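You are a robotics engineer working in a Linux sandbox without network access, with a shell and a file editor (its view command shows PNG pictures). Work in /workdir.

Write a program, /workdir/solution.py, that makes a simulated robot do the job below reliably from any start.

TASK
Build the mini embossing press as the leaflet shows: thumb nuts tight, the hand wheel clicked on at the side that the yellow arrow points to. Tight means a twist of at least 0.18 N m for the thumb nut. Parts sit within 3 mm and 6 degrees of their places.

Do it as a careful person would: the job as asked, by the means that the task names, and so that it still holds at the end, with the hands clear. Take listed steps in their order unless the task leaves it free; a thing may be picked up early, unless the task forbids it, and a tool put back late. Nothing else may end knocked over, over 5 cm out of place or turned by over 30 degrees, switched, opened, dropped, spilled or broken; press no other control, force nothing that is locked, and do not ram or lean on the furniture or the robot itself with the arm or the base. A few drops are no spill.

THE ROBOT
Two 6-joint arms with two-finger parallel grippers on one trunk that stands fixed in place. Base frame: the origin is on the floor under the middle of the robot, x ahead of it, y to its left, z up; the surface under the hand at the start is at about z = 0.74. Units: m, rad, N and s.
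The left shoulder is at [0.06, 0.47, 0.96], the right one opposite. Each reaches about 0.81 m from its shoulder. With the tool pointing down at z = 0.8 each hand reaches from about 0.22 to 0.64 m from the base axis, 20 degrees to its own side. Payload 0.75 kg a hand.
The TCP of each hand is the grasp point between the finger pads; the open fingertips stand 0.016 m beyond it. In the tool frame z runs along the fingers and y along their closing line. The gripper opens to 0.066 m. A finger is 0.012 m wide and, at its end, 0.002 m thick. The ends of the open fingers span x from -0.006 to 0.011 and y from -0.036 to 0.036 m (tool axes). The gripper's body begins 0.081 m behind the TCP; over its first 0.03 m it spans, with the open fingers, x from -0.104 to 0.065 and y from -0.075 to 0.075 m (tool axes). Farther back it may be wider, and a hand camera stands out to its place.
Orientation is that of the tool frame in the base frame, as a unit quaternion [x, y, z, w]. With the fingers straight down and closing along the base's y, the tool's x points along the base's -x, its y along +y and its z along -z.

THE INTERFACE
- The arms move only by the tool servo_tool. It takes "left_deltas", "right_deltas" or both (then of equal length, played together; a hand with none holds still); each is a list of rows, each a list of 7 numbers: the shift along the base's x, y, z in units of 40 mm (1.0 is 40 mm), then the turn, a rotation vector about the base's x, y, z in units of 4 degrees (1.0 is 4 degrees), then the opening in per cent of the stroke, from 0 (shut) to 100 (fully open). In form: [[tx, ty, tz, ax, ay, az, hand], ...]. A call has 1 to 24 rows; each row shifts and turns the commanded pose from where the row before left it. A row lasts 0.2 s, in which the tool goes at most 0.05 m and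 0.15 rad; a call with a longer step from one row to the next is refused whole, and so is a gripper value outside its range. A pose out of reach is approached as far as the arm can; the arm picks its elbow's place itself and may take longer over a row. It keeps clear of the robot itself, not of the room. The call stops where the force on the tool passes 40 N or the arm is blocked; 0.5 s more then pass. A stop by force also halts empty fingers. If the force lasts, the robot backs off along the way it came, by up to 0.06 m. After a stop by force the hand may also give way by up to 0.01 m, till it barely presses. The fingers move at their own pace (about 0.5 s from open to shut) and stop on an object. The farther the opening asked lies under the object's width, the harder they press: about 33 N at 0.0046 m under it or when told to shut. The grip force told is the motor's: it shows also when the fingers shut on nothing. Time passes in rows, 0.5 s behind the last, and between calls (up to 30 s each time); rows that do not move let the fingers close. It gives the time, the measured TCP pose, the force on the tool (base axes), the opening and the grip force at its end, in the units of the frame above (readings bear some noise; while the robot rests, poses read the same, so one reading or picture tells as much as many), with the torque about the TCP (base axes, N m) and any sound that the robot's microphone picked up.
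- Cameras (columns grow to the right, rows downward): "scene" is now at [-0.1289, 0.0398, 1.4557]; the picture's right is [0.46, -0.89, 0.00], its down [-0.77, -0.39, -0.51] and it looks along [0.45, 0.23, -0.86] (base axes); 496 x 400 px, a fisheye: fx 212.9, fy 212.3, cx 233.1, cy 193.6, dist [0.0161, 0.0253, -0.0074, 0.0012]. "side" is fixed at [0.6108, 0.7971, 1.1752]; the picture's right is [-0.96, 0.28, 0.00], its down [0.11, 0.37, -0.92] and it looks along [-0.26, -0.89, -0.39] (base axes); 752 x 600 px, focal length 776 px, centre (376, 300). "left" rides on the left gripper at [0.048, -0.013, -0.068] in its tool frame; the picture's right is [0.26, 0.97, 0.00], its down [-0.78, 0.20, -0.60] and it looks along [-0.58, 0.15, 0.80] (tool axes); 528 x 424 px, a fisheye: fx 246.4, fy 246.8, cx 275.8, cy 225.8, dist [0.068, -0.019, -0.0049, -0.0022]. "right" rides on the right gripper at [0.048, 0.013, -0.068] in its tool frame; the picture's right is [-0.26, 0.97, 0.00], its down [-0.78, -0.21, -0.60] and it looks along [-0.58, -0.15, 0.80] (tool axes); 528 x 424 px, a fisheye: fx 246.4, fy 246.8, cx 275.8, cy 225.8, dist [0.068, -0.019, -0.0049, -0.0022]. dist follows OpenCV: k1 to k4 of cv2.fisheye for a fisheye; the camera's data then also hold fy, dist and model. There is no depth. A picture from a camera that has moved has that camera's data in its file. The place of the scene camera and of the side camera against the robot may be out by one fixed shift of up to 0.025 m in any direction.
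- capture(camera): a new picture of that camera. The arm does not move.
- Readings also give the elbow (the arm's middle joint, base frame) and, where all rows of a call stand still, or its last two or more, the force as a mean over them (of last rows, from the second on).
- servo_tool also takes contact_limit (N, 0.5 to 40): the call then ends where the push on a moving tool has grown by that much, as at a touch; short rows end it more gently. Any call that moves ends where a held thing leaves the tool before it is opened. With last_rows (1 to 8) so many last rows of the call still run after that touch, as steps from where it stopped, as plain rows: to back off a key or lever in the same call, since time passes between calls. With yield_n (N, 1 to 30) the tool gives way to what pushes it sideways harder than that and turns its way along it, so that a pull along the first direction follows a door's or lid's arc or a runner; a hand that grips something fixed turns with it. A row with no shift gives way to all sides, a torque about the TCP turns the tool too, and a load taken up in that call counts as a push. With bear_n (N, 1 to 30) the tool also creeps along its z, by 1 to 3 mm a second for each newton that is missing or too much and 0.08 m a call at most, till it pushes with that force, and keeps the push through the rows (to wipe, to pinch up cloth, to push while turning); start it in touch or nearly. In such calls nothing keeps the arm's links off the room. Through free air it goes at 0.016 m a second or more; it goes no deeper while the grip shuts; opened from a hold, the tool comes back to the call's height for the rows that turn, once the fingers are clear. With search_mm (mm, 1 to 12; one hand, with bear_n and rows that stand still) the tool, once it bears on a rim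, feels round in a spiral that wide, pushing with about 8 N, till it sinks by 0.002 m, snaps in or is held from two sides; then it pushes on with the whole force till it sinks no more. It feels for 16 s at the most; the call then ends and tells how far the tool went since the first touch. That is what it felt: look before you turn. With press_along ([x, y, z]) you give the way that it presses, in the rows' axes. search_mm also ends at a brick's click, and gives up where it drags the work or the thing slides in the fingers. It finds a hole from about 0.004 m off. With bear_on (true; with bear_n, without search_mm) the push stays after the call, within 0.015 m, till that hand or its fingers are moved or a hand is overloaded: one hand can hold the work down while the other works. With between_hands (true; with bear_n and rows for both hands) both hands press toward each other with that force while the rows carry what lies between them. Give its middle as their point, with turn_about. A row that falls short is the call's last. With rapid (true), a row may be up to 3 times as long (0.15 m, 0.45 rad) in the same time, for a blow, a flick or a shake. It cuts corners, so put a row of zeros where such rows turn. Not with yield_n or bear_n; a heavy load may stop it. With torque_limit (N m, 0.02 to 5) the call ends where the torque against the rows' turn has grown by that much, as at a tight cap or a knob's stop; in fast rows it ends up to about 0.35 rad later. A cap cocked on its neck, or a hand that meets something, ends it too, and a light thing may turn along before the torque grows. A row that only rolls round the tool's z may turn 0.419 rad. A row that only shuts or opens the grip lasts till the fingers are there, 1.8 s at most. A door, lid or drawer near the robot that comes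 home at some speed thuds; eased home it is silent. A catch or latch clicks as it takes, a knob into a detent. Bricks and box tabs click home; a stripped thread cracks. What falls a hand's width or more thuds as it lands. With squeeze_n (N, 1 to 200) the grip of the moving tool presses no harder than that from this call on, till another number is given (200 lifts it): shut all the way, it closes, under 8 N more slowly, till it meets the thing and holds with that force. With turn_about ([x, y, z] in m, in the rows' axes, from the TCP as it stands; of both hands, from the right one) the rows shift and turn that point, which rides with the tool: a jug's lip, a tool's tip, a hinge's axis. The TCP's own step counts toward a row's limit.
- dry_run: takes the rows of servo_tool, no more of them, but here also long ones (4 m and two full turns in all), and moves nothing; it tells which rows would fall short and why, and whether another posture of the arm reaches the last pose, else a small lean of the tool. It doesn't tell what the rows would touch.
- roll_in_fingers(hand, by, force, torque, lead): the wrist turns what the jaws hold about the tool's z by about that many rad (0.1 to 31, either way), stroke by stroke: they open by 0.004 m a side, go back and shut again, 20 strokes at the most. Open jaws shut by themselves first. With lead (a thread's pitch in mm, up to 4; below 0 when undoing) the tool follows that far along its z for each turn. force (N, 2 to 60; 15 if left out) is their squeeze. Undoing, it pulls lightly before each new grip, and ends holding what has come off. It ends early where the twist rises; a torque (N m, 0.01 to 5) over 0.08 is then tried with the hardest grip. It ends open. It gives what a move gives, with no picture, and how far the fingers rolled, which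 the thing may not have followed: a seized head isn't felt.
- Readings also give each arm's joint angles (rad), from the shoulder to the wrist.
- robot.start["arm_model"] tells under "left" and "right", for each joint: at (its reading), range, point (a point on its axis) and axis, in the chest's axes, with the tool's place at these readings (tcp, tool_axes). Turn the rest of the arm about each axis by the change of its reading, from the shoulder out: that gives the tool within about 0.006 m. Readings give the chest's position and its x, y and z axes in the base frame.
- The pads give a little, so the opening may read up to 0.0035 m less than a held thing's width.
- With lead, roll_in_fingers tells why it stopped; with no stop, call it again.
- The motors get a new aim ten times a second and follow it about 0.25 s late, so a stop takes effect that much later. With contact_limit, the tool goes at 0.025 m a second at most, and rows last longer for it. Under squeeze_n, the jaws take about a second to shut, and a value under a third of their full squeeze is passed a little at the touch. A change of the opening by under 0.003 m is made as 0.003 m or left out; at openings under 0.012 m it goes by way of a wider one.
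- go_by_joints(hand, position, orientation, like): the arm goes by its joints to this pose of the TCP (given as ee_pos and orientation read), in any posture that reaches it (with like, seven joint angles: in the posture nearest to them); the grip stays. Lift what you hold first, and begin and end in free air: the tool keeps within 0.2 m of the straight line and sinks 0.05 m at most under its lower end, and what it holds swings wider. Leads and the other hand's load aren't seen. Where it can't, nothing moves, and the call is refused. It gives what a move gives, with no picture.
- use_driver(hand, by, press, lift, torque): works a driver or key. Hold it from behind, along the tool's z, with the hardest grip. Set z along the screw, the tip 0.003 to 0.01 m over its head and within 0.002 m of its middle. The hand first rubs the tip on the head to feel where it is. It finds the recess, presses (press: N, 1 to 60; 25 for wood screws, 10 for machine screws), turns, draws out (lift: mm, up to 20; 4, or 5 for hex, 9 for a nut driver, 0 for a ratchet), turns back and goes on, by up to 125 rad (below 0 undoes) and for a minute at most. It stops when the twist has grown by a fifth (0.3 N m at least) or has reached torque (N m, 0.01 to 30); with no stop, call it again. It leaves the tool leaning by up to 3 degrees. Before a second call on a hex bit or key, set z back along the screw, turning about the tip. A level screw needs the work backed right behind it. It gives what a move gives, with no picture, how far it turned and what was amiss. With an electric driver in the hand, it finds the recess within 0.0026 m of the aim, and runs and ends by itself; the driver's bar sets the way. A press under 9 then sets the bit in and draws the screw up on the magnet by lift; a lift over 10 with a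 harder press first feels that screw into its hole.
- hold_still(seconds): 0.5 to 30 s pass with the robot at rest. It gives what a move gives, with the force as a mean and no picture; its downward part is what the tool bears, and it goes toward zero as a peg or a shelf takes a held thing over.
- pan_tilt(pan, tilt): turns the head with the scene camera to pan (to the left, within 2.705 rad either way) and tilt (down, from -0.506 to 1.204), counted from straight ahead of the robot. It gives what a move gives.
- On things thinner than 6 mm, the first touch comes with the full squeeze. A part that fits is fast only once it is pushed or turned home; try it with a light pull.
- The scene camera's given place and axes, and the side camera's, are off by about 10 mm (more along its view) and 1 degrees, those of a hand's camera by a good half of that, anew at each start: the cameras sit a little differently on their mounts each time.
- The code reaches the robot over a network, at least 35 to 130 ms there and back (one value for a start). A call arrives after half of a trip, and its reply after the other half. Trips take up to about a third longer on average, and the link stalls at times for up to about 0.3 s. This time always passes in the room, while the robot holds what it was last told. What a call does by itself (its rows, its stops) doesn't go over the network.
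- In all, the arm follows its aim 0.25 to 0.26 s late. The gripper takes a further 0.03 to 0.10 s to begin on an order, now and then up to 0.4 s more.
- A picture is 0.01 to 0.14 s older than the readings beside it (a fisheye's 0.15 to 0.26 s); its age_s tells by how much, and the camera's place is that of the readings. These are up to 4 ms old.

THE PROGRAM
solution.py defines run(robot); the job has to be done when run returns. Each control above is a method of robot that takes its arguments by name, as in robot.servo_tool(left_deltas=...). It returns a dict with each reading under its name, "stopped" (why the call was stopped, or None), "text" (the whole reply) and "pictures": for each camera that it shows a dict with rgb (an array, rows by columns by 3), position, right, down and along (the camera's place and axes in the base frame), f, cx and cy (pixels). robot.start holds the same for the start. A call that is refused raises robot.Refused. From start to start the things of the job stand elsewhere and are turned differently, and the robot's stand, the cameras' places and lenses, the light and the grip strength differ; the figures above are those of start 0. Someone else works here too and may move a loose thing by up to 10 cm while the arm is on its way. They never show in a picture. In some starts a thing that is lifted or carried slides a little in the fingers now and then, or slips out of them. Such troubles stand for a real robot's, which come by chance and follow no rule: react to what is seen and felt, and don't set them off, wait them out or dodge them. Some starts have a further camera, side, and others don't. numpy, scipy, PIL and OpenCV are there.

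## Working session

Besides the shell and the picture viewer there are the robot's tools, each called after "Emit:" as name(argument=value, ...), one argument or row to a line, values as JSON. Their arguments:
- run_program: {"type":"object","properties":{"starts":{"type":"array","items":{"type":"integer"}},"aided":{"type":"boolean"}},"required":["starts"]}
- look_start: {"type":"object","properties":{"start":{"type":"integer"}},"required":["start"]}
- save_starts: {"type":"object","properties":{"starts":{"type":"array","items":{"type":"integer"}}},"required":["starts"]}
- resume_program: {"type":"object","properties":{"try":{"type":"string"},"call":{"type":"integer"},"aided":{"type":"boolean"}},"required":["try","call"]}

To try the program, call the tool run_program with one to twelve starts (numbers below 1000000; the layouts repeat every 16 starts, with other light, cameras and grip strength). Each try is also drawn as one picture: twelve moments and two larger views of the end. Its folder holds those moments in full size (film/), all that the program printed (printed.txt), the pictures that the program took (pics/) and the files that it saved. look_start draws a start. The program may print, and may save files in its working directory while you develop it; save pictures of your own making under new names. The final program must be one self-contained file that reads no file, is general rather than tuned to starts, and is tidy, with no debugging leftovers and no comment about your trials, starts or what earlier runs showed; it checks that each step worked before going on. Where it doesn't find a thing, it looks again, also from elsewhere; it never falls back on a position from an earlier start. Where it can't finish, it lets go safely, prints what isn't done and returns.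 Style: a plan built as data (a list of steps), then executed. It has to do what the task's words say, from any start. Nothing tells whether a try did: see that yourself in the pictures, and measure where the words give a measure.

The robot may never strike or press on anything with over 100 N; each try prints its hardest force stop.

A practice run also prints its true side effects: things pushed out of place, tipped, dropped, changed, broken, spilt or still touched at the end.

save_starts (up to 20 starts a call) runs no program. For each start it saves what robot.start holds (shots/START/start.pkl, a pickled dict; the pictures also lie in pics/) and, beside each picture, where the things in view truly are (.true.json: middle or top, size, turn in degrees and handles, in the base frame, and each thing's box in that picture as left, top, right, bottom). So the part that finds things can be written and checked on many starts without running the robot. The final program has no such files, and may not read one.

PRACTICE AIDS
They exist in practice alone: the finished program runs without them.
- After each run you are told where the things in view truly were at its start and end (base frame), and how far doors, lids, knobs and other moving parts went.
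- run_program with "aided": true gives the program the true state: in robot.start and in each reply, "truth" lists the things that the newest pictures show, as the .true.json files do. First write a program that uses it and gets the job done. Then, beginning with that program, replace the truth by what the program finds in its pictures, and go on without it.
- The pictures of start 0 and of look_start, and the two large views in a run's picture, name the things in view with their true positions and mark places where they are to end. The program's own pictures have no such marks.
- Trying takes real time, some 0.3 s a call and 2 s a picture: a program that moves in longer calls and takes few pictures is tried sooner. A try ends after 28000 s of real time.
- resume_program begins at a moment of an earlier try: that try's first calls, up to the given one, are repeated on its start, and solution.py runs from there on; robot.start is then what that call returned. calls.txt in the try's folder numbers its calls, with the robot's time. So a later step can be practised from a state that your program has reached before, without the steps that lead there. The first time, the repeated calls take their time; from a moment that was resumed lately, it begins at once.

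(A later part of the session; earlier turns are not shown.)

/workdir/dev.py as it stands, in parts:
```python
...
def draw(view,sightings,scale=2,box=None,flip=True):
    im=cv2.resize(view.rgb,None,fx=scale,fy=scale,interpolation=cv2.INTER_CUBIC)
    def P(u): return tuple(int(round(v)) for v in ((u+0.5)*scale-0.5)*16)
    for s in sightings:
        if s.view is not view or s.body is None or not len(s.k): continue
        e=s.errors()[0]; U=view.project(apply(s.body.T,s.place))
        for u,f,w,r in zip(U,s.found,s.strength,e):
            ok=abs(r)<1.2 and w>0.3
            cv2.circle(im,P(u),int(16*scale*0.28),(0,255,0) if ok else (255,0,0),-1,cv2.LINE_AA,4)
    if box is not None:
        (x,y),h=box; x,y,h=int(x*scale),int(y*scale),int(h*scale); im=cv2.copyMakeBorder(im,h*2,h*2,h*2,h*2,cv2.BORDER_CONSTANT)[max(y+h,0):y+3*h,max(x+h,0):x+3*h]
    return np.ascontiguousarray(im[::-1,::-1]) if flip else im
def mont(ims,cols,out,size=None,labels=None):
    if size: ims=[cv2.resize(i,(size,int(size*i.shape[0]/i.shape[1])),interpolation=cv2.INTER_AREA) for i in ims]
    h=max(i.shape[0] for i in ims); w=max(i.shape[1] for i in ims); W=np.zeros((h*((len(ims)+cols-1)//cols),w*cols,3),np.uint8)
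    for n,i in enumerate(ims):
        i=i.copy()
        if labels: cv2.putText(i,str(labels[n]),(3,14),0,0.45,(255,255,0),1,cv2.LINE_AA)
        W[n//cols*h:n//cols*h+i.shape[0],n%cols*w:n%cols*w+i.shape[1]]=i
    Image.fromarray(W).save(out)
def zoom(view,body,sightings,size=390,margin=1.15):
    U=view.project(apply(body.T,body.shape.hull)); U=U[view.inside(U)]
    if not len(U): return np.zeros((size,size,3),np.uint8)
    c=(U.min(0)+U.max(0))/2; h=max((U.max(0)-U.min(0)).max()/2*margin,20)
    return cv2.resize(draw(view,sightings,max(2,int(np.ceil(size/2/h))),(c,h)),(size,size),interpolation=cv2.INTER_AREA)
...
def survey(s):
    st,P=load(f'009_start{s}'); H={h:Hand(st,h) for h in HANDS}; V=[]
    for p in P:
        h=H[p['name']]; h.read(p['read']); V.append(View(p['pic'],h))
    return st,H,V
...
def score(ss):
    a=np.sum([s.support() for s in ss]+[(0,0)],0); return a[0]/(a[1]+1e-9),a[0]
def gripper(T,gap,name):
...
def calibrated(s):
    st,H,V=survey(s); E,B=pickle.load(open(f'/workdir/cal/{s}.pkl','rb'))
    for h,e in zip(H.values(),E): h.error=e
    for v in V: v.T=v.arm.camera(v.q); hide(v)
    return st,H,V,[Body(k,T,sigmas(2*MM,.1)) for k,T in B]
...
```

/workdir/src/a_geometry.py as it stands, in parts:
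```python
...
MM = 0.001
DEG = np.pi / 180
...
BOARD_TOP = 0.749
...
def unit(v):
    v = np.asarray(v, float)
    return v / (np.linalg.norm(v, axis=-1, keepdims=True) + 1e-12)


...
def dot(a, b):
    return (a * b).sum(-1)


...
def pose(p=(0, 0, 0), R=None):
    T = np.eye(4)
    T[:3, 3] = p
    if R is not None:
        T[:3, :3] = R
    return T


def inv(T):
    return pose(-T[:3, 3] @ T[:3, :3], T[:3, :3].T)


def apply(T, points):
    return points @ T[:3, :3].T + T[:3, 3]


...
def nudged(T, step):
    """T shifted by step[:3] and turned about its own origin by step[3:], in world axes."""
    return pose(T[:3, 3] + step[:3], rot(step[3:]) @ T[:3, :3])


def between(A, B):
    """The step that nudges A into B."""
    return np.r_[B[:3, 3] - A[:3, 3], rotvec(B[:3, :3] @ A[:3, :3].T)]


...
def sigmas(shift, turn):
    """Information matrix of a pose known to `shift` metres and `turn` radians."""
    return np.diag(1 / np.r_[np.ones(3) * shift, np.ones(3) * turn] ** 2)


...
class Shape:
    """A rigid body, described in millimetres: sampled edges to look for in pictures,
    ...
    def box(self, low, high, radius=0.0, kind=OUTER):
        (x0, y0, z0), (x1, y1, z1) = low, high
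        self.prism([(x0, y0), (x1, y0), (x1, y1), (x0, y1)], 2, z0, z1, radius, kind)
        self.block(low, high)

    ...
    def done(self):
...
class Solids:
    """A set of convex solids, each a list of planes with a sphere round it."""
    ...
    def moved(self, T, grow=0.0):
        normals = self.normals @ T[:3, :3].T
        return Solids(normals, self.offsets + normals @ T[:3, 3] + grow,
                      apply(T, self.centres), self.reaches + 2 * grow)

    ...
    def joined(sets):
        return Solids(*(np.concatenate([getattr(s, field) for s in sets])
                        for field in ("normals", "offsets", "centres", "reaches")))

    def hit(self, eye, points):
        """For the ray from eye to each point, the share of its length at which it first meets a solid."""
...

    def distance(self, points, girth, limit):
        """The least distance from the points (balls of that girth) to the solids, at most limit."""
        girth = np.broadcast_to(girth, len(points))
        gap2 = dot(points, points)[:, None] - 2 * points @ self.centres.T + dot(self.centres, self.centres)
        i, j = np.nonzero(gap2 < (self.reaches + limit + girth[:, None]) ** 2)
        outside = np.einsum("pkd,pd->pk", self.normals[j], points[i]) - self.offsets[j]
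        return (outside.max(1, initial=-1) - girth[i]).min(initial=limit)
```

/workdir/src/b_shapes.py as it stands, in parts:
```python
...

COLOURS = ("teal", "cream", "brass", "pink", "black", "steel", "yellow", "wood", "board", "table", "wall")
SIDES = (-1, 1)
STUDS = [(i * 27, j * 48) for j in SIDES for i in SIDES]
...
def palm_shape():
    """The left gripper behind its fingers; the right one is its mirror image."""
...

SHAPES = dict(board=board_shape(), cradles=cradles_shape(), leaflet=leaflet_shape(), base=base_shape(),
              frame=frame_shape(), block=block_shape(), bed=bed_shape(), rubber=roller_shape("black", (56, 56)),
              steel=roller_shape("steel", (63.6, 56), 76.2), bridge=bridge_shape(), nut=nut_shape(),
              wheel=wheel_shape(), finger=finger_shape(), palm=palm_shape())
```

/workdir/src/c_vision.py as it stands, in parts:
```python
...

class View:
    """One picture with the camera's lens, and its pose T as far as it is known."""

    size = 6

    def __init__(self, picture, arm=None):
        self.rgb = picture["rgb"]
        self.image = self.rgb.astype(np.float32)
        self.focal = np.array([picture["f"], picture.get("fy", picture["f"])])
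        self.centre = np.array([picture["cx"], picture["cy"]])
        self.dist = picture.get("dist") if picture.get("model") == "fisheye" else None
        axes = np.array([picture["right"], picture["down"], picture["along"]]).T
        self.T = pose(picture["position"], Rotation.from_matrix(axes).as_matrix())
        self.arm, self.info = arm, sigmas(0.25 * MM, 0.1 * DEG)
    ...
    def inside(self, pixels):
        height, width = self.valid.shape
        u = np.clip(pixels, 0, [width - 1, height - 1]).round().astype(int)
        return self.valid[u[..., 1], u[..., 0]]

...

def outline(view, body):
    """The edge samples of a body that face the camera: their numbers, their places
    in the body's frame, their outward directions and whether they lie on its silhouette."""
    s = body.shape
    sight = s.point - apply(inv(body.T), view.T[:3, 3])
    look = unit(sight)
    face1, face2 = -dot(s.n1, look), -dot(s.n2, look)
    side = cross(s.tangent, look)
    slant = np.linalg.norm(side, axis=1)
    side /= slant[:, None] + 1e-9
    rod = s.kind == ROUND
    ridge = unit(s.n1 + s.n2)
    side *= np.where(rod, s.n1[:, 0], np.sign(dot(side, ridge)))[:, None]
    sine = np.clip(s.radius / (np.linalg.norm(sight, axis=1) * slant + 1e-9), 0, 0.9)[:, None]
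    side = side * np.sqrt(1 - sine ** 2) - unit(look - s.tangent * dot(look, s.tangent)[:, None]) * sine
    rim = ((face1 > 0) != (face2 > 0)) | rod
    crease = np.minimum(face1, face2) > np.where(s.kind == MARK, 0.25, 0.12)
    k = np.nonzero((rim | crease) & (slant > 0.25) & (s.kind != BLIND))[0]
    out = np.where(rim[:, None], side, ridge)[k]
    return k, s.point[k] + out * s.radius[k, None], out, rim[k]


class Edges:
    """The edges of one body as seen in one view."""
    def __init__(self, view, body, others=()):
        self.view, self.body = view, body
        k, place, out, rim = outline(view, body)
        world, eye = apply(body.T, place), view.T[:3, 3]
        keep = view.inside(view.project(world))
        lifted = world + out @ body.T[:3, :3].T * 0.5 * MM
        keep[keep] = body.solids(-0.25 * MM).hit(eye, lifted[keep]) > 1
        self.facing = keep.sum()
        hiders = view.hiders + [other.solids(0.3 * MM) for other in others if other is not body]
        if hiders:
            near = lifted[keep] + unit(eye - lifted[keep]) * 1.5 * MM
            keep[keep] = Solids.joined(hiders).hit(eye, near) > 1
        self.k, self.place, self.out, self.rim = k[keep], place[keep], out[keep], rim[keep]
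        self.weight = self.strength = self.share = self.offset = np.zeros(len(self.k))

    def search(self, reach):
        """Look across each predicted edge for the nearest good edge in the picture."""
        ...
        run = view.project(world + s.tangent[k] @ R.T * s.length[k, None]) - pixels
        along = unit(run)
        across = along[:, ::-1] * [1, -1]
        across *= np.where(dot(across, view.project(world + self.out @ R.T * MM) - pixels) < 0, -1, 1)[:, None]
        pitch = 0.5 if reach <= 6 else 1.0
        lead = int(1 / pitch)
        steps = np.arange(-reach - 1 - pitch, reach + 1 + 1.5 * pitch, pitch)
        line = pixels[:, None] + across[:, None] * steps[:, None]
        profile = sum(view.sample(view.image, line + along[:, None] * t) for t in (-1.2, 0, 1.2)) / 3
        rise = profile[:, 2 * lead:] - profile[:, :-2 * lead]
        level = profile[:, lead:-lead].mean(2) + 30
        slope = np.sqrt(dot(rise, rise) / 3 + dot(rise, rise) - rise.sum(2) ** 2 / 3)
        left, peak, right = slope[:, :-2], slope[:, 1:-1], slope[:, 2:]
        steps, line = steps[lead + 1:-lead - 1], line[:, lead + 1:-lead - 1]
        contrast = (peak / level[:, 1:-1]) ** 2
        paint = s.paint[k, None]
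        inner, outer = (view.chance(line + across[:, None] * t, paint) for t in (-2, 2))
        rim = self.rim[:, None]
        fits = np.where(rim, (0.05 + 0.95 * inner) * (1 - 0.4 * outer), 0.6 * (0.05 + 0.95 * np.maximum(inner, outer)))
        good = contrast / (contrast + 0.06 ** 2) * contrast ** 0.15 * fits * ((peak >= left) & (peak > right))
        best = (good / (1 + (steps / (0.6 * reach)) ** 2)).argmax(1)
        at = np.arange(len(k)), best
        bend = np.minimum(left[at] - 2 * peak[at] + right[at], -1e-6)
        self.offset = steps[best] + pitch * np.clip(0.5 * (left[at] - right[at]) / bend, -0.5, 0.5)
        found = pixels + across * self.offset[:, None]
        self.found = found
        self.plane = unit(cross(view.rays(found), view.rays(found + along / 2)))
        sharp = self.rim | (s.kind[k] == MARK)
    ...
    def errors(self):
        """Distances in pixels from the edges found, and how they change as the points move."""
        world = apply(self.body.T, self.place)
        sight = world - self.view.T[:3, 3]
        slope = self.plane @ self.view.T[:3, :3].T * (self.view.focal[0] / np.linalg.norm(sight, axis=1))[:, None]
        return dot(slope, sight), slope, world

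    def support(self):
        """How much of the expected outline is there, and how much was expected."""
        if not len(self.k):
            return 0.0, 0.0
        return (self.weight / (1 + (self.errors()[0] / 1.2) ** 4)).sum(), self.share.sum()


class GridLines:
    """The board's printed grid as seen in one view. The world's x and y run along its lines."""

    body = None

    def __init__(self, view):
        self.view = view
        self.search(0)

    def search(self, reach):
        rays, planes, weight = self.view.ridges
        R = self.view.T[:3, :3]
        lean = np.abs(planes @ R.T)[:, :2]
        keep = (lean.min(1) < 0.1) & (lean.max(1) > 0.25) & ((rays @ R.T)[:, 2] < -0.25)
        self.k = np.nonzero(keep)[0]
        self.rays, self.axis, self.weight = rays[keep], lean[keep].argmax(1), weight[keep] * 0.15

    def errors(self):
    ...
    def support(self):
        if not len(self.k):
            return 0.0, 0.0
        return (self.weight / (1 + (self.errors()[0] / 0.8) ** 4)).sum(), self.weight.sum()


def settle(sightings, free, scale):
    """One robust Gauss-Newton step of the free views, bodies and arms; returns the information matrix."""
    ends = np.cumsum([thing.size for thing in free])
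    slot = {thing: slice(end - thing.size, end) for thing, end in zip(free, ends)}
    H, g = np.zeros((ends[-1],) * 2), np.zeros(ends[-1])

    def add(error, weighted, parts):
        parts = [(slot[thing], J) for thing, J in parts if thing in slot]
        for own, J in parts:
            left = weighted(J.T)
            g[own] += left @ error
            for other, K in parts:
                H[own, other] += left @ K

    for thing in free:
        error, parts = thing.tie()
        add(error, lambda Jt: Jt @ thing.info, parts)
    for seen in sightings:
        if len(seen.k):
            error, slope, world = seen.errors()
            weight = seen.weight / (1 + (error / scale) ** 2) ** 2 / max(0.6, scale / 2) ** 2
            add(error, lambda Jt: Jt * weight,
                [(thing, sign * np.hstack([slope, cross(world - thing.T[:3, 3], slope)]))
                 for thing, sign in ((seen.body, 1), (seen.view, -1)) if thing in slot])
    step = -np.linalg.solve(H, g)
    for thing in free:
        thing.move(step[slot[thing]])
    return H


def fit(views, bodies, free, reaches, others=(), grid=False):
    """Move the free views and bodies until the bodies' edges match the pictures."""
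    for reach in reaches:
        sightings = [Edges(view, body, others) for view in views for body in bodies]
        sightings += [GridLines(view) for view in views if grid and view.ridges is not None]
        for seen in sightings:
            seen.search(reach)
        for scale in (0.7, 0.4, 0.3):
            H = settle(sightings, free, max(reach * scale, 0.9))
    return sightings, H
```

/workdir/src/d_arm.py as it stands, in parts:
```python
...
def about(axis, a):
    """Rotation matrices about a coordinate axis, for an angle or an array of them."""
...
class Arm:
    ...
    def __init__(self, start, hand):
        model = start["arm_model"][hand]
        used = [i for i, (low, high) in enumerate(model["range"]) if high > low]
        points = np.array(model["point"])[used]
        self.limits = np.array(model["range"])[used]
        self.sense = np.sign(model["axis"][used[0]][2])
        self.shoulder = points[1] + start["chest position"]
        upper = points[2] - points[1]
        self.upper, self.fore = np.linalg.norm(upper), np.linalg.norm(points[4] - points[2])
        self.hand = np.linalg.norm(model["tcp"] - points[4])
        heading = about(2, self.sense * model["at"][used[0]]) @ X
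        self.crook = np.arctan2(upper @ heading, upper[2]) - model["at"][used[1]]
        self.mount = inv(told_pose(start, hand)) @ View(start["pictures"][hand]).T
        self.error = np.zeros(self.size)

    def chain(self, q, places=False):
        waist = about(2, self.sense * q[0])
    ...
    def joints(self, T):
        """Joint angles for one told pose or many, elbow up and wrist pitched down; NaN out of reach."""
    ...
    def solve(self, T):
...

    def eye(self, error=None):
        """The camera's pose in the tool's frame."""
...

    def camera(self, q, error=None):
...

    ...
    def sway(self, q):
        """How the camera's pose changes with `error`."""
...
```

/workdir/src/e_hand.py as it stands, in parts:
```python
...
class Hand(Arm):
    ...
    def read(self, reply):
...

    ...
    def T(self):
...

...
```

```bash
cd /workdir; python3 - <<'E'
p='/workdir/src/b_shapes.py'; s=open(p).read()
s=s.replace('''COLOURS = ("teal", "cream", "brass", "pink", "black", "steel", "yellow", "wood", "board", "table", "wall")
''','''# Each colour as logarithms of red / green, blue / green and brightness, against the grey board:
# their means, their spreads and their correlations.
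PALETTE = {
    "teal": ((-0.70, 0.01, -0.40), (0.096, 0.022, 0.26), (-0.21, -0.18, 0.12)),
    "cream": ((0.01, -0.09, 0.17), (0.066, 0.032, 0.22), (-0.75, -0.65, 0.54)),
    "brass": ((0.26, -0.90, -0.66), (0.090, 0.220, 0.31), (-0.70, -0.74, 0.52)),
    "pink": ((0.70, 0.28, -0.23), (0.104, 0.044, 0.26), (0.74, -0.57, -0.09)),
    "black": ((0.04, 0.00, -1.05), (0.038, 0.025, 0.33), (0.10, -0.14, -0.10)),
    "steel": ((0.04, 0.00, -0.18), (0.169, 0.024, 0.33), (0.19, -0.39, -0.03)),
    "yellow": ((0.05, -0.84, 0.01), (0.059, 0.143, 0.20), (-0.77, -0.34, 0.37)),
    "wood": ((0.18, -0.31, -0.10), (0.054, 0.041, 0.24), (-0.66, -0.61, 0.49)),
    "board": ((0.00, 0.00, 0.07), (0.021, 0.012, 0.17), (0.20, -0.28, -0.14)),
    "wall": ((0.86, 0.11, -0.64), (0.063, 0.032, 0.24), (-0.20, -0.55, 0.24)),
}
COLOURS = list(PALETTE)
''')
s=s.replace('''SHAPES = dict(''','''def forearm_shape():
    """Origin at the wrist, x away from the elbow."""
    s = Shape("black", 25)
    s.box((-330, -38, -38), (35, 38, 38))
    return s.done()


SHAPES = dict(''').replace("palm=palm_shape())","palm=palm_shape(), forearm=forearm_shape())")
open(p,'w').write(s)

p='/workdir/src/c_vision.py'; s=open(p).read()
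a=s.index("class View:"); b=s.index("def outline(")
s=s[:a]+'''def tones(rgb, grey):
    logs = np.log((rgb / grey * 170 + 8) / 178)
    return np.stack([logs[..., 0] - logs[..., 1], logs[..., 2] - logs[..., 1], logs.mean(-1)], -1)


def told_camera(picture):
    axes = np.array([picture["right"], picture["down"], picture["along"]]).T
    return pose(picture["position"], Rotation.from_matrix(axes).as_matrix())


class View:
    """One picture with the camera's lens, and its pose T as far as it is known."""

    size = 6
    carrier = None

    def __init__(self, picture, arm=None):
        self.image = picture["rgb"].astype(np.float32)
        self.smooth = cv2.GaussianBlur(self.image, (0, 0), 0.8)
        self.focal = np.array([picture["f"], picture.get("fy", picture["f"])])
        self.centre = np.array([picture["cx"], picture["cy"]])
        self.dist = picture.get("dist") if picture.get("model") == "fisheye" else None
        lit = cv2.morphologyEx((self.smooth.max(2) > 9).astype(np.uint8), cv2.MORPH_OPEN, np.ones((5, 5)))
        disc = cv2.fillConvexPoly(np.zeros_like(lit), cv2.convexHull(cv2.findNonZero(lit)), 1)
        self.valid = cv2.erode(disc, np.ones((9, 9)), borderValue=0) > 0
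        self.T, self.arm, self.hiders = told_camera(picture), arm, []
        self.info = sigmas(0.2 * MM, 0.05 * DEG)
        if arm:
            self.q = arm.joints(self.T @ inv(arm.mount))
            self.T = arm.camera(self.q)
        self.sort_colours(arm.grey if arm else USUAL_GREY)

    def sort_colours(self, grey):
        """Work out how likely each pixel is to show each colour of the palette."""
        seen, odds = tones(self.smooth, grey.astype(np.float32)), []
        for mean, spread, (a, b, c) in PALETTE.values():
            root = np.linalg.cholesky(np.array([[1, a, b], [a, 1, c], [b, c, 1]]) * np.outer(spread, spread))
            off = cv2.transform(seen, np.linalg.solve(root, np.c_[np.eye(3), np.negative(mean)]))
            odds.append((1 + dot(off, off) / 8) ** -5.5 / np.float32(np.linalg.det(root)))
        self.odds = np.stack([(255 * p).astype(np.uint8) for p in odds / sum(odds)], -1)

    def tie(self):
        """How far the view is from where its arm's readings put it."""
        return between(self.arm.camera(self.q), self.T), [(self, np.eye(6)), (self.arm, -self.arm.sway(self.q))]

    def move(self, step):
        self.T = nudged(self.T, step)

    def bent(self, theta):
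        if self.dist is None:
            return np.tan(theta)
        k, t2 = self.dist, theta * theta
        return theta * (1 + t2 * (k[0] + t2 * (k[1] + t2 * (k[2] + t2 * k[3]))))

    def pixels(self, local):
        off = np.hypot(local[..., 0], local[..., 1]) + 1e-12
        theta = np.arctan2(off, local[..., 2])
        bent = np.where(theta < 1.35, self.bent(np.minimum(theta, 1.35)), 10)
        return local[..., :2] * (bent / off)[..., None] * self.focal + self.centre

    def project(self, points):
        return self.pixels((points - self.T[:3, 3]) @ self.T[:3, :3])

    def rays(self, pixels):
        """Unit rays through the pixels, in the camera's axes."""
        flat = (pixels - self.centre) / self.focal
        off = np.linalg.norm(flat, axis=-1) + 1e-12
        table = np.linspace(0, 1.35, 600)
        theta = np.interp(off, self.bent(table), table)
        return np.concatenate([flat * (np.sin(theta) / off)[..., None], np.cos(theta)[..., None]], -1)

    def cell(self, pixels):
        """Row and column of the nearest pixel in the picture."""
        u = np.clip(pixels, 0, np.array(self.valid.shape[::-1]) - 1).round().astype(int)
        return u[..., 1], u[..., 0]

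    def sees(self, points, others=()):
        """Which of the points are in the picture, with nothing in front of them."""
        seen = self.valid[self.cell(self.project(points))]
        hiders = self.hiders + [other.solids(0.3 * MM) for other in others]
        if hiders:
            seen[seen] = Solids.joined(hiders).hit(self.T[:3, 3], points[seen]) > 1
        return seen

    def sample(self, pixels):
        u = pixels.astype(np.float32)
        return cv2.remap(self.image, u[..., 0], u[..., 1], cv2.INTER_LINEAR, borderMode=cv2.BORDER_REPLICATE)

    def chance(self, pixels, paint):
        """How likely the pixels are to show those colours."""
        return self.odds[(*self.cell(pixels), paint)] / 255


class Body:
    """A shape at a pose T. In a fit it is tied to `prior` as strongly as `info` says, and takes its riders along."""

    size = 6

    def __init__(self, kind, T, info=None):
        self.kind, self.shape, self.T, self.prior, self.info = kind, SHAPES[kind], T, T, info
        self.carrier, self.riders = None, []

    def loosen(self, shift, turn):
        self.prior, self.info = self.T, sigmas(shift, turn)
        return self

    def tie(self):
        return between(self.prior, self.T), [(self, np.eye(6))]

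    def put(self, T):
        for rider in self.riders:
            rider.T = T @ inv(self.T) @ rider.T
        self.T = T

    def move(self, step):
        self.put(nudged(self.T, step))

    def ride(self, carrier):
        if self.carrier:
            self.carrier.riders.remove(self)
        self.carrier = carrier
        if carrier:
            carrier.riders.append(self)

    def solids(self, grow=0.0):
        return self.shape.convex.moved(self.T, grow)

    def hull(self):
        return apply(self.T, self.shape.hull)

    def middle(self):
        return apply(self.T, self.shape.middle)


'''+s[b:]
s=s.replace("def tones(","USUAL_GREY = np.array([175.0, 158, 155])\n\n\ndef tones(")
a=s.index("        keep = view.inside(view.project(world))"); b=s.index("        self.k, self.place, self.out, self.rim =")
s=s[:a]+'''        lifted = world + out @ body.T[:3, :3].T * 0.5 * MM
        keep = view.sees(lifted + unit(eye - lifted) * 1.5 * MM, [other for other in others if other is not body])
        keep[keep] = body.solids(-0.25 * MM).hit(eye, lifted[keep]) > 1
'''+s[b:]
s=s.replace("view.sample(view.image, line","view.sample(line")
s=s.replace('''        rim = self.rim[:, None]
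        fits = np.where(rim, (0.05 + 0.95 * inner) * (1 - 0.4 * outer), 0.6 * (0.05 + 0.95 * np.maximum(inner, outer)))
''','''        fits = np.where(self.rim[:, None], (0.1 + 0.9 * inner) * (1 - 0.4 * outer),
                        0.6 * (0.1 + 0.9 * np.maximum(inner, outer)))
        fits = np.where(paint == COLOURS.index("steel"), 0.7, fits)
''')
a=s.index("class GridLines:"); b=s.index("def settle(")
s=s[:a]+s[b:]
s=s.replace("for thing, sign in ((seen.body, 1), (seen.view, -1)) if thing in slot])","for thing, sign in ((seen.body, 1), (seen.body.carrier, 1), (seen.view, -1)) if thing in slot])")
s=s[:s.index("def fit(")]+'''def fit(views, bodies, free, reaches, others=()):
    """Move the free views, bodies and arms until the bodies' edges match the pictures."""
    for reach in reaches:
        sightings = [Edges(view, body, others) for view in views for body in bodies]
        for seen in sightings:
            seen.search(reach)
        for scale in (0.7, 0.4, 0.3):
            settle(sightings, free, max(reach * scale, 0.9))
    return sightings


def match(sightings, body=None):
    """The share of the expected edges that are there, counted cautiously when few are in view."""
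    found, expected = np.sum([(0, 0)] + [seen.support() for seen in sightings if body in (None, seen.body)], 0)
    return found / (expected + 4)
'''
s=s.replace("; returns the information matrix","").replace("    return H\n","").replace("    size = 6\n    carrier = None\n","    size = 6\n")
open(p,'w').write(s)
p='/workdir/src/d_arm.py'; s=open(p).read()
s=s.replace('View(start["pictures"][hand]).T','told_camera(start["pictures"][hand])').replace("        self.error = np.zeros(self.size)\n","        self.error = np.zeros(self.size)\n        self.grey = USUAL_GREY\n")
open(p,'w').write(s)
E
cat > src/f_search.py <<'E'
# ---------------------------------------------------------------- finding things in pictures

UPRIGHT = np.eye(3)
ON_SIDE, ON_END = about(0, np.pi / 2), about(1, np.pi / 2)
# For each kind: the ways it may lie, each with the turns (degrees) to try about the vertical.
HALF_TURN, FULL_TURN = range(0, 180, 30), range(0, 360, 30)
POSTURES = dict(
    base=[(UPRIGHT, range(0, 180, 20))],
    leaflet=[(about(1, 29 * DEG), range(-30, 31, 10))],
    frame=[(UPRIGHT, HALF_TURN), (ON_SIDE, FULL_TURN)],
    bridge=[(UPRIGHT, HALF_TURN), (about(1, 0.3), FULL_TURN), (about(1, 0.6), FULL_TURN), (about(0, 0.25), FULL_TURN)],
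    bed=[(UPRIGHT, range(0, 180, 22))],
    wheel=[(UPRIGHT, FULL_TURN), (ON_SIDE, [0]), (ON_SIDE.T, [0])],
    nut=[(UPRIGHT, [0]), (ON_SIDE, HALF_TURN)],
    block=[(UPRIGHT, HALF_TURN), (ON_SIDE, HALF_TURN), (ON_END, HALF_TURN)],
    rubber=[(UPRIGHT, range(0, 180, 20))],
    steel=[(UPRIGHT, range(0, 360, 20))],
)
CELL = 4 * MM
SURE = 0.6


def ground(low, high, z):
    """A level lattice of points."""
    axes = np.arange(low[0], high[0], CELL), np.arange(low[1], high[1], CELL), [z]
    return np.stack(np.meshgrid(*axes, indexing="ij"), -1)[:, :, 0]


def lying(kind, R, place):
    """The pose of a part that lies on the board with this rotation, its middle over this place."""
    shape = SHAPES[kind]
    lowest = (shape.hull @ R[2] - shape.girth).min()
    return pose(np.r_[(place - R @ shape.middle)[:2], BOARD_TOP - lowest], R)


def likely_places(kind, views, low, high, known, count):
    """Where the views agree best that there is something of this kind's colour."""
    shape, paint = SHAPES[kind], COLOURS.index(SHAPES[kind].colour)
    height = BOARD_TOP + 0.016 if kind == "base" else Body(kind, lying(kind, POSTURES[kind][0][0], Z)).middle()[2]
    lattice = ground(low, high, height)
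    points = lattice.reshape(-1, 3)
    votes, voters = np.zeros(len(points)), np.zeros(len(points))
    for view in views:
        weight = view.sees(points, known) / (1 + (np.linalg.norm(points - view.T[:3, 3], axis=1) / 0.35) ** 2)
        votes += weight * np.log(0.1 + 0.9 * view.chance(view.project(points), paint))
        voters += weight
    agreed = np.exp((votes + 0.05 * np.log(0.1)) / (voters + 0.05)).reshape(lattice.shape[:2])
    agreed = cv2.GaussianBlur(agreed, (0, 0), 0.3 * shape.reach / CELL)
    places = []
    while len(places) < count and agreed.max() > 0.125:
        places.append(lattice[np.unravel_index(agreed.argmax(), agreed.shape)])
        agreed[np.linalg.norm(lattice - places[-1], axis=-1) < shape.reach] = 0
    return places


def clearest(views, body, known, count):
    """The views that show most of a body."""
    def shown(view):
        return view.sees(body.hull()[::5], known).sum() / np.linalg.norm(view.T[:3, 3] - body.middle()) ** 2
    return [view for view in sorted(views, key=shown, reverse=True)[:count] if shown(view) > 0]


def best_guess(guesses, views, known):
    """Fit rival guesses at one body, dropping the worst as the fit narrows. Returns the winner and its match."""
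    size = guesses[0].shape.reach / MM
    wide = np.clip(size / 3.5, 7, 26)
    for reaches, keep in (((wide, wide * 0.7, 5), 6), ((wide / 2, 5, 3), 3), ((4, 2, 2), 1)):
        scored = [(match(fit(views, [guess], [guess], reaches, known)), guess) for guess in guesses]
        scored.sort(key=lambda pair: -pair[0])
        guesses = [guess for _, guess in scored[:keep]]
    return guesses[0], scored[0][0]


def examine(kind, place, views, known):
    """The pose in which a part of this kind best explains the pictures round this place."""
    info = np.diag(1 / np.array([0.03, 0.03, 0.008, 0.2, 0.2, 1]) ** 2)
    guesses = [Body(kind, lying(kind, about(2, turn * DEG) @ R, place), info)
               for R, turns in POSTURES[kind] for turn in turns]
    return best_guess(guesses, clearest(views, guesses[0], known, 4), known)


def find(kind, count, views, low, high, known):
    """Up to `count` things of a kind within an area, besides those known."""
    found = []
    tried = [examine(kind, place, views, known) for place in likely_places(kind, views, low, high, known, count + 3)]
    for body, quality in sorted(tried, key=lambda pair: -pair[1]):
        apart_from_rest = all(other.solids().distance(body.middle()[None], 0, 0.01) > 0 for other in known + found)
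        if quality > SURE and apart_from_rest and len(found) < count:
            found.append(body)
    return found
E
python3 - <<'E'
p='/workdir/dev.py'; s=open(p).read()
s=s.replace("cv2.resize(view.rgb,","cv2.resize(view.image.astype(np.uint8),").replace("U=U[view.inside(U)]","U=U[view.valid[view.cell(U)]]")
s=s.replace("V.append(View(p['pic'],h))","V.append(View(p['pic'],h)); V[-1].gap=h.gap")
s+='''
def whiten(H,V,board):
    rng=np.random.default_rng(0); pts=apply(board.T,np.c_[rng.uniform(-.15,.15,1500),rng.uniform(-.32,.32,1500),np.zeros(1500)])
    for h in H.values():
        c=np.concatenate([v.smooth[v.cell(v.project(pts[v.sees(pts)]))] for v in V if v.arm is h]); h.grey=np.median(c,0)
    for v in V: v.sort_colours(v.arm.grey)
'''
open(p,'w').write(s)
E
cat > t20.py <<'E'
exec(open('dev.py').read())
for s in map(int,sys.argv[1:]):
    st,H,V,B=calibrated(s); whiten(H,V,B[0]); t0=time.time()
    if s==3: V=V[1::2]
    known=[Body('cradles',B[0].T)]; c=B[0].T[:3,3]; low,high=c-[.2,.42,0],c+[.22,.42,0]; out=[]
    for kind,n in (('base',1),('leaflet',1),('frame',2),('bridge',1),('bed',2),('wheel',1),('nut',4),('block',2),('rubber',1),('steel',1)):
        t=time.time()
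        lo,hi=(c+[.15,-.3,0],c+[.45,.3,0]) if kind=='leaflet' else (low,high)
        pl=likely_places(kind,V,lo,hi,known,n+3); q=[round(float(examine(kind,p,V,known)[1]),2) for p in pl]
        f=find(kind,n,V,lo,hi,known); known+=f
        d=[round(min([np.linalg.norm(b.middle()-o.middle()) for o in B if o.kind==kind]+[.099])*1000,1) for b in f]
        out.append(f"{kind}{'' if len(f)==n else ' MISSING'} q{q} d{[float(x) for x in d]}")
    print(s,round(time.time()-t0),*out,sep='; ')
E
export OMP_NUM_THREADS=1 OPENBLAS_NUM_THREADS=1; (python3 t20.py 0 2 4 > o1.txt 2>&1 & python3 t20.py 7 8 15 > o2.txt 2>&1; wait); cat o1.txt o2.txt
```

```text
0; 68; base q[0.89, 0.2, 0.22, 0.14] d[0.7]; leaflet q[0.87, 0.24, 0.19, 0.19] d[99.0]; frame MISSING q[0.41, 0.46, 0.35, 0.36, 0.5] d[]; bridge q[0.89, 0.3, 0.28, 0.67] d[4.6]; bed q[0.91, 0.91, 0.42, 0.43, 0.22] d[0.2, 1.1]; wheel q[0.89, 0.25, 0.25, 0.15] d[0.5]; nut q[0.87, 0.65, 0.79, 0.61, 0.62, 0.29, 0.27] d[1.3, 1.5, 3.1, 2.5]; block q[0.7, 0.75, 0.75, 0.27, 0.2] d[1.1, 1.3]; rubber q[0.88, 0.15, 0.19, 0.25] d[0.8]; steel q[0.83, 0.32, 0.31, 0.36] d[0.6]
2; 64; base q[0.91, 0.28, 0.19, 0.22] d[0.7]; leaflet q[0.83, 0.22, 0.24, 0.21] d[99.0]; frame q[0.24, 0.24, 0.83, 0.38, 0.74] d[0.6, 0.3]; bridge q[0.81, 0.31, 0.64, 0.24] d[1.5]; bed q[0.88, 0.51, 0.81, 0.4, 0.44] d[1.1, 0.9]; wheel q[0.94, 0.25, 0.22, 0.2] d[1.0]; nut q[0.71, 0.74, 0.68, 0.75, 0.31, 0.4, 0.25] d[0.5, 0.9, 0.6, 1.0]; block q[0.85, 0.62, 0.3, 0.23, 0.31] d[0.2, 0.7]; rubber q[0.87, 0.23, 0.19, 0.23] d[0.3]; steel q[0.8, 0.37, 0.39, 0.45] d[3.0]
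4; 64; base q[0.88, 0.23, 0.2, 0.17] d[1.8]; leaflet q[0.91, 0.23, 0.23, 0.14] d[99.0]; frame MISSING q[0.39, 0.28, 0.28, 0.48, 0.91] d[1.2]; bridge q[0.85, 0.27, 0.3, 0.25] d[4.2]; bed q[0.87, 0.86, 0.25, 0.17, 0.19] d[1.1, 1.2]; wheel q[0.81, 0.25, 0.25, 0.22] d[1.1]; nut q[0.84, 0.73, 0.81, 0.75, 0.32, 0.23, 0.39] d[1.9, 1.9, 1.3, 3.5]; block q[0.78, 0.86, 0.35, 0.4, 0.46] d[1.7, 1.3]; rubber q[0.89, 0.27, 0.26, 0.16] d[1.5]; steel q[0.77, 0.3, 0.31, 0.27] d[1.1]
7; 68; base q[0.89, 0.22, 0.21, 0.17] d[1.0]; leaflet q[0.95, 0.2, 0.25, 0.27] d[99.0]; frame MISSING q[0.41, 0.44, 0.26, 0.33, 0.43] d[]; bridge q[0.24, 0.76, 0.28, 0.27] d[0.4]; bed MISSING q[0.87, 0.32, 0.56, 0.21, 0.34] d[0.6]; wheel q[0.87, 0.19, 0.2, 0.26] d[0.8]; nut q[0.67, 0.84, 0.68, 0.8, 0.4, 0.33, 0.33] d[2.5, 1.0, 2.4, 2.5]; block q[0.82, 0.84, 0.64, 0.29, 0.33] d[0.8, 1.3]; rubber q[0.89, 0.38, 0.18, 0.18] d[0.8]; steel q[0.84, 0.26, 0.35, 0.28] d[1.1]
8; 61; base q[0.87, 0.24, 0.2, 0.14] d[0.9]; leaflet q[0.86, 0.19, 0.23, 0.16] d[99.0]; frame MISSING q[0.31, 0.41, 0.55, 0.89, 0.55] d[0.3]; bridge q[0.87, 0.35, 0.92, 0.25] d[99.0]; bed MISSING q[0.48, 0.46, 0.44, 0.17, 0.88] d[0.5]; wheel q[0.93, 0.2, 0.16, 0.16] d[1.0]; nut q[0.65, 0.82, 0.75, 0.73, 0.29, 0.34, 0.22] d[1.3, 1.7, 1.5, 3.2]; block q[0.7, 0.74, 0.51, 0.39, 0.3] d[1.1, 1.3]; rubber q[0.9, 0.2, 0.19, 0.24] d[0.3]; steel q[0.75, 0.39, 0.35, 0.42] d[1.0]
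15; 62; base q[0.88, 0.23, 0.22, 0.17] d[0.5]; leaflet MISSING q[0.22, 0.29, 0.11, 0.2] d[]; frame MISSING q[0.36, 0.4, 0.9, 0.57, 0.86] d[0.6]; bridge q[0.36, 0.82, 0.28, 0.2] d[3.4]; bed MISSING q[0.94, 0.28, 0.26, 0.28, 0.19] d[0.5]; wheel q[0.89, 0.26, 0.18, 0.18] d[0.4]; nut q[0.66, 0.64, 0.73, 0.66, 0.27, 0.42, 0.2] d[2.6, 2.0, 0.8, 2.2]; block q[0.77, 0.71, 0.35, 0.02, 0.03] d[0.4, 1.9]; rubber q[0.88, 0.29, 0.15, 0.25] d[0.4]; steel q[0.8, 0.32, 0.38, 0.32] d[0.6]
```

```bash
cd /workdir; python3 - <<'E'
p='/workdir/src/f_search.py'; s=open(p).read()
a=s.index("def likely_places("); b=s.index("def clearest(")
s=s[:a]+'''def agreement(views, lattice, colour, known):
    """How well the views agree that each point has this colour."""
    points = lattice.reshape(-1, 3)
    votes, voters = np.full(len(points), 0.05 * np.log(0.1)), np.full(len(points), 0.05)
    for view in views:
        weight = view.sees(points, known) / (1 + (np.linalg.norm(points - view.T[:3, 3], axis=1) / 0.35) ** 2)
        votes += weight * np.log(0.1 + 0.9 * view.chance(view.project(points), COLOURS.index(colour)))
        voters += weight
    return np.exp(votes / voters).reshape(lattice.shape[:2])


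def guesses_at(kind, views, low, high, known, count):
    """The poses in which a part would best fill the space that has its colour, and no more than that."""
    shape = SHAPES[kind]
    rotations = [about(2, turn * DEG) @ R for R, turns in POSTURES[kind] for turn in turns]
    tall = 15 * MM if kind == "base" else 2 * (lying(kind, rotations[0], Z) @ [*shape.middle, 1])[2] - 2 * BOARD_TOP
    lattices = [ground(low, high, BOARD_TOP + share * tall) for share in (0.2, 0.5, 0.8)]
    slices = [agreement(views, lattice, shape.colour, known) for lattice in lattices]
    half = (int(shape.reach / CELL) + 3) * CELL
    scores = []
    for R in rotations:
        solids = shape.convex.moved(lying(kind, R, np.zeros(3)), 1.5 * MM if kind != "leaflet" else CELL)
        cuts = [solids.contain(ground([-half] * 2, [half + CELL / 2] * 2, lattice[0, 0, 2])) for lattice in lattices]
        cores = np.array(cuts, float)
        rims = np.array([cv2.dilate(core, np.ones((7, 7))) for core in cores]) - cores
        kernels = cores / cores.sum() - 0.7 * rims / rims.sum()
        scores.append(sum(cv2.filter2D(cut, -1, kernel) for cut, kernel in zip(slices, kernels)))
    scores, guesses = np.array(scores), []
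    info = np.diag(1 / np.array([0.02, 0.02, 0.008, 0.2, 0.2, 0.5]) ** 2)
    while len(guesses) < count and scores.max() > 0.05:
        k, i, j = np.unravel_index(scores.argmax(), scores.shape)
        guesses.append(Body(kind, lying(kind, rotations[k], lattices[0][i, j]), info))
        near = np.linalg.norm(lattices[0] - lattices[0][i, j], axis=-1) < 0.6 * shape.reach
        scores[:, near] *= 0.9
        scores[k, near] = 0
    return guesses


'''+s[b:]
s=s[:s.index("def best_guess(")]+'''def confirm(body, views, known):
    """Fit a guess to the pictures, and tell how well it matches them."""
    views = clearest(views, body, known, 4)
    wide = np.clip(body.shape.reach / MM / 4, 6, 20)
    for reaches in ((wide, wide * 0.7, 4), (wide * 0.7, 4, 3, 2)):
        quality = match(fit(views, [body], [body], reaches, known)) if views else 0
        if quality < SURE / 2:
            break
    return quality


def find(kind, count, views, low, high, known):
    """Up to `count` things of a kind within an area, besides those known."""
    found = []
    while len(found) < count:
        guesses = guesses_at(kind, views, low, high, known + found, 14)
        tried = [(confirm(guess, views, known + found), guess) for guess in guesses]
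        quality, body = max(tried, key=lambda pair: pair[0], default=(0, None))
        if quality < SURE:
            break
        found.append(body)
    return found
'''
open(p,'w').write(s)
p='/workdir/src/a_geometry.py'; s=open(p).read()
s=s.replace('''    def distance(self''','''    def contain(self, points):
        return (np.einsum("skd,...d->...sk", self.normals, points) <= self.offsets).all(-1).any(-1)

    def distance(self''')
open(p,'w').write(s)
p='/workdir/src/c_vision.py'; s=open(p).read()
s=s.replace('''        keep = view.sees(lifted + unit(eye - lifted) * 1.5 * MM, [other for other in others if other is not body])
        keep[keep] = body.solids(-0.25 * MM).hit(eye, lifted[keep]) > 1
''','''        keep = body.solids(-0.25 * MM).hit(eye, lifted) > 1
        facing = keep.sum()
        keep &= view.sees(lifted + unit(eye - lifted) * 1.5 * MM, [other for other in others if other is not body])
        self.hidden = facing - keep.sum()
''')
s=s.replace('''        """How much of the expected outline is there, and how much was expected."""
        if not len(self.k):
            return 0.0, 0.0
        return (self.weight / (1 + (self.errors()[0] / 1.2) ** 4)).sum(), self.share.sum()''','''        """How much of the expected outline is there, how much was expected, and how much is hidden."""
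        if not len(self.k):
            return 0.0, 0.0, 0.0
        return ((self.weight / (1 + (self.errors()[0] / 1.2) ** 4)).sum(), self.share.sum(),
                self.hidden * self.share.mean())''')
s=s.replace('''    found, expected = np.sum([(0, 0)] + [seen.support() for seen in sightings if body in (None, seen.body)], 0)
    return found / (expected + 4)''','''    found, expected, hidden = sum((np.array(seen.support()) for seen in sightings if body in (None, seen.body)),
                                  np.zeros(3))
    return found / max(expected + 3, 0.25 * hidden)''')
open(p,'w').write(s)
p='/workdir/dev.py'; s=open(p).read()
s=s.replace("+[(0,0)],0)","+[(0,0,0)],0)")
open(p,'w').write(s)
E
cat > t20.py <<'E'
exec(open('dev.py').read())
_c=confirm; Q=[]
def confirm(b,v,k):
    q=_c(b,v,k); Q.append((q,b)); return q
for s in map(int,sys.argv[1:]):
    st,H,V,B=calibrated(s); whiten(H,V,B[0]); t0=time.time()
    if s==3: V=V[1::2]
    known=[Body('cradles',B[0].T)]; c=B[0].T[:3,3]; low,high=c-[.2,.42,0],c+[.22,.42,0]; out=[]
    for kind,n in (('base',1),('leaflet',1),('frame',2),('bed',2),('bridge',1),('wheel',1),('nut',4),('block',2),('rubber',1),('steel',1)):
        lo,hi=(c+[.15,-.3,0],c+[.45,.3,0]) if kind=='leaflet' else (low,high); Q.clear()
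        f=find(kind,n,V,lo,hi,known); known+=f
        dist=lambda b:min([np.linalg.norm(b.middle()-o.middle()) for o in B+f*(kind=='leaflet') if o.kind==kind]+[.099])*1000
        good=[f"{q:.2f}/{dist(b):.0f}/{sum(np.linalg.norm(o.middle()-b.middle())<.003 for _,o in Q)}" for q,b in Q if b in f]
        out.append(f"{kind}{'' if len(f)==n else ' MISSING'} {' '.join(good)} x{max([q for q,b in Q if dist(b)>8]+[0]):.2f}")
    print(s,round(time.time()-t0),*out,sep='; ')
E
export OMP_NUM_THREADS=1 OPENBLAS_NUM_THREADS=1; (python3 t20.py 0 2 4 5 6 > o1.txt 2>&1 & python3 t20.py 7 8 15 11 13 14 > o2.txt 2>&1; wait); cat o1.txt o2.txt
```

```text
0; 23; base 0.89/1/3 x0.26; leaflet 0.89/0/3 x0.44; frame 0.80/0/2 0.72/0/3 x0.41; bed 0.92/0/3 0.91/1/10 x0.47; bridge 0.89/5/1 x0.55; wheel 0.90/0/4 x0.72; nut 0.82/2/4 0.73/2/7 0.72/3/9 0.78/2/23 x0.46; block 0.86/1/6 0.70/1/4 x0.31; rubber 0.88/1/5 x0.42; steel 0.83/1/2 x0.67
2; 22; base 0.91/1/2 x0.29; leaflet 0.85/0/4 x0.38; frame 0.84/1/1 0.80/1/4 x0.43; bed 0.89/1/4 0.81/1/2 x0.44; bridge 0.81/1/1 x0.32; wheel 0.85/8/3 x0.29; nut 0.82/0/3 0.79/1/8 0.72/1/15 0.67/1/18 x0.33; block 0.85/0/6 0.63/1/6 x0.39; rubber 0.89/0/4 x0.36; steel 0.80/3/1 x0.68
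4; 22; base 0.87/2/2 x0.34; leaflet 0.91/0/3 x0.60; frame 0.91/1/1 0.76/1/2 x0.46; bed 0.88/1/3 0.86/1/5 x0.37; bridge 0.85/4/4 x0.25; wheel 0.81/1/3 x0.23; nut 0.72/3/3 0.86/2/5 0.73/4/12 0.77/1/13 x0.29; block 0.87/2/6 0.81/1/9 x0.44; rubber 0.88/2/3 x0.25; steel 0.78/2/1 x0.66
5; 23; base 0.84/1/4 x0.27; leaflet 0.88/0/3 x0.44; frame 0.77/1/1 0.78/1/3 x0.30; bed 0.88/1/2 0.87/0/6 x0.67; bridge 0.87/4/3 x0.42; wheel 0.88/1/4 x0.66; nut 0.78/2/4 0.76/2/5 0.74/1/9 0.83/1/17 x0.32; block 0.77/1/7 0.75/1/7 x0.54; rubber 0.78/1/4 x0.35; steel 0.78/1/1 x0.65
6; 23; base 0.86/1/4 x0.26; leaflet 0.89/0/2 x0.46; frame 0.86/0/2 0.73/1/3 x0.44; bed 0.91/1/3 0.86/0/7 x0.37; bridge 0.89/4/1 x0.29; wheel 0.84/0/4 x0.25; nut 0.72/2/3 0.78/3/7 0.82/1/13 0.79/1/18 x0.43; block 0.71/0/4 0.66/0/12 x0.44; rubber 0.77/2/5 x0.33; steel 0.82/1/1 x0.67
7; 23; base 0.89/1/4 x0.25; leaflet 0.95/0/4 x0.37; frame 0.88/1/1 0.76/1/2 x0.36; bed 0.87/1/5 0.85/2/4 x0.30; bridge 0.77/0/3 x0.36; wheel 0.87/1/3 x0.26; nut 0.79/2/4 0.73/3/7 0.68/2/14 0.82/1/22 x0.49; block 0.84/1/9 0.82/1/9 x0.25; rubber 0.90/1/5 x0.37; steel 0.85/1/1 x0.71
8; 20; base 0.87/1/5 x0.25; leaflet 0.90/0/2 x0.42; frame 0.86/0/1 0.80/0/3 x0.47; bed 0.89/0/1 0.87/1/2 x0.48; bridge 0.88/1/3 x0.36; wheel 0.93/1/3 x0.86; nut 0.67/2/3 0.63/4/6 0.66/3/12 0.76/2/18 x0.47; block 0.76/1/2 0.70/1/12 x0.27; rubber 0.91/0/4 x0.39; steel 0.76/1/1 x0.64
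15; 21; base 0.88/1/4 x0.25; leaflet 0.76/0/1 x0.32; frame 0.90/1/3 0.86/1/3 x0.40; bed 0.95/1/5 0.74/1/1 x0.36; bridge 0.83/3/3 x0.31; wheel 0.89/0/3 x0.27; nut 0.85/1/4 0.85/0/9 0.79/3/14 0.64/2/4 x0.53; block 0.77/0/5 0.72/2/10 x0.25; rubber 0.88/0/4 x0.30; steel 0.80/0/1 x0.67
11; 21; base 0.81/1/3 x0.28; leaflet 0.91/0/4 x0.51; frame 0.89/0/1 0.86/1/3 x0.51; bed 0.93/1/2 0.76/1/3 x0.58; bridge 0.86/0/3 x0.31; wheel 0.91/1/3 x0.56; nut 0.78/1/2 0.76/1/7 0.72/1/12 0.80/1/23 x0.29; block 0.78/1/5 0.78/0/10 x0.28; rubber 0.87/1/4 x0.45; steel 0.81/1/2 x0.68
13; 22; base 0.83/1/5 x0.23; leaflet 0.91/0/3 x0.39; frame 0.91/0/1 0.84/0/4 x0.40; bed 0.89/1/1 0.84/1/5 x0.43; bridge 0.83/1/5 x0.24; wheel 0.85/1/3 x0.73; nut MISSING 0.75/1/4 0.68/1/8 x0.43; block 0.83/1/6 0.70/0/7 x0.28; rubber 0.85/1/3 x0.43; steel 0.77/2/1 x0.64
14; 23; base 0.84/1/2 x0.27; leaflet 0.94/0/3 x0.44; frame 0.83/1/1 0.83/1/2 x0.39; bed 0.88/2/2 0.88/1/5 x0.46; bridge 0.81/5/2 x0.35; wheel 0.80/1/3 x0.26; nut 0.74/3/4 0.74/3/7 0.69/2/13 0.81/2/20 x0.52; block 0.78/1/7 0.74/2/8 x0.46; rubber 0.89/2/5 x0.38; steel 0.66/0/1 x0.60
```

```bash
cd /workdir; cat > t21.py <<'E'
exec(open('dev.py').read())
ims=[];lab=[]
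for s,kinds in ((13,('nut',)),(2,('wheel',)),(8,('wheel',))):
    st,H,V,B=calibrated(s); whiten(H,V,B[0])
    for b in B:
        if b.kind in kinds:
            z=b.T[2,3]; b.loosen(.02,.2); vs=clearest(V,b,[o for o in B if o is not b],4); ss=fit(vs,[b],[b],(6,4,3,2),B)
            for e in ss: ims.append(zoom(e.view,b,[e],195,1.4)); lab.append(f"{match([e]):.2f} z{b.T[2,3]*1000:.1f}")
mont(ims,8,'v/a.png',labels=lab)
E
python3 t21.py
```

```text
(no output)
```

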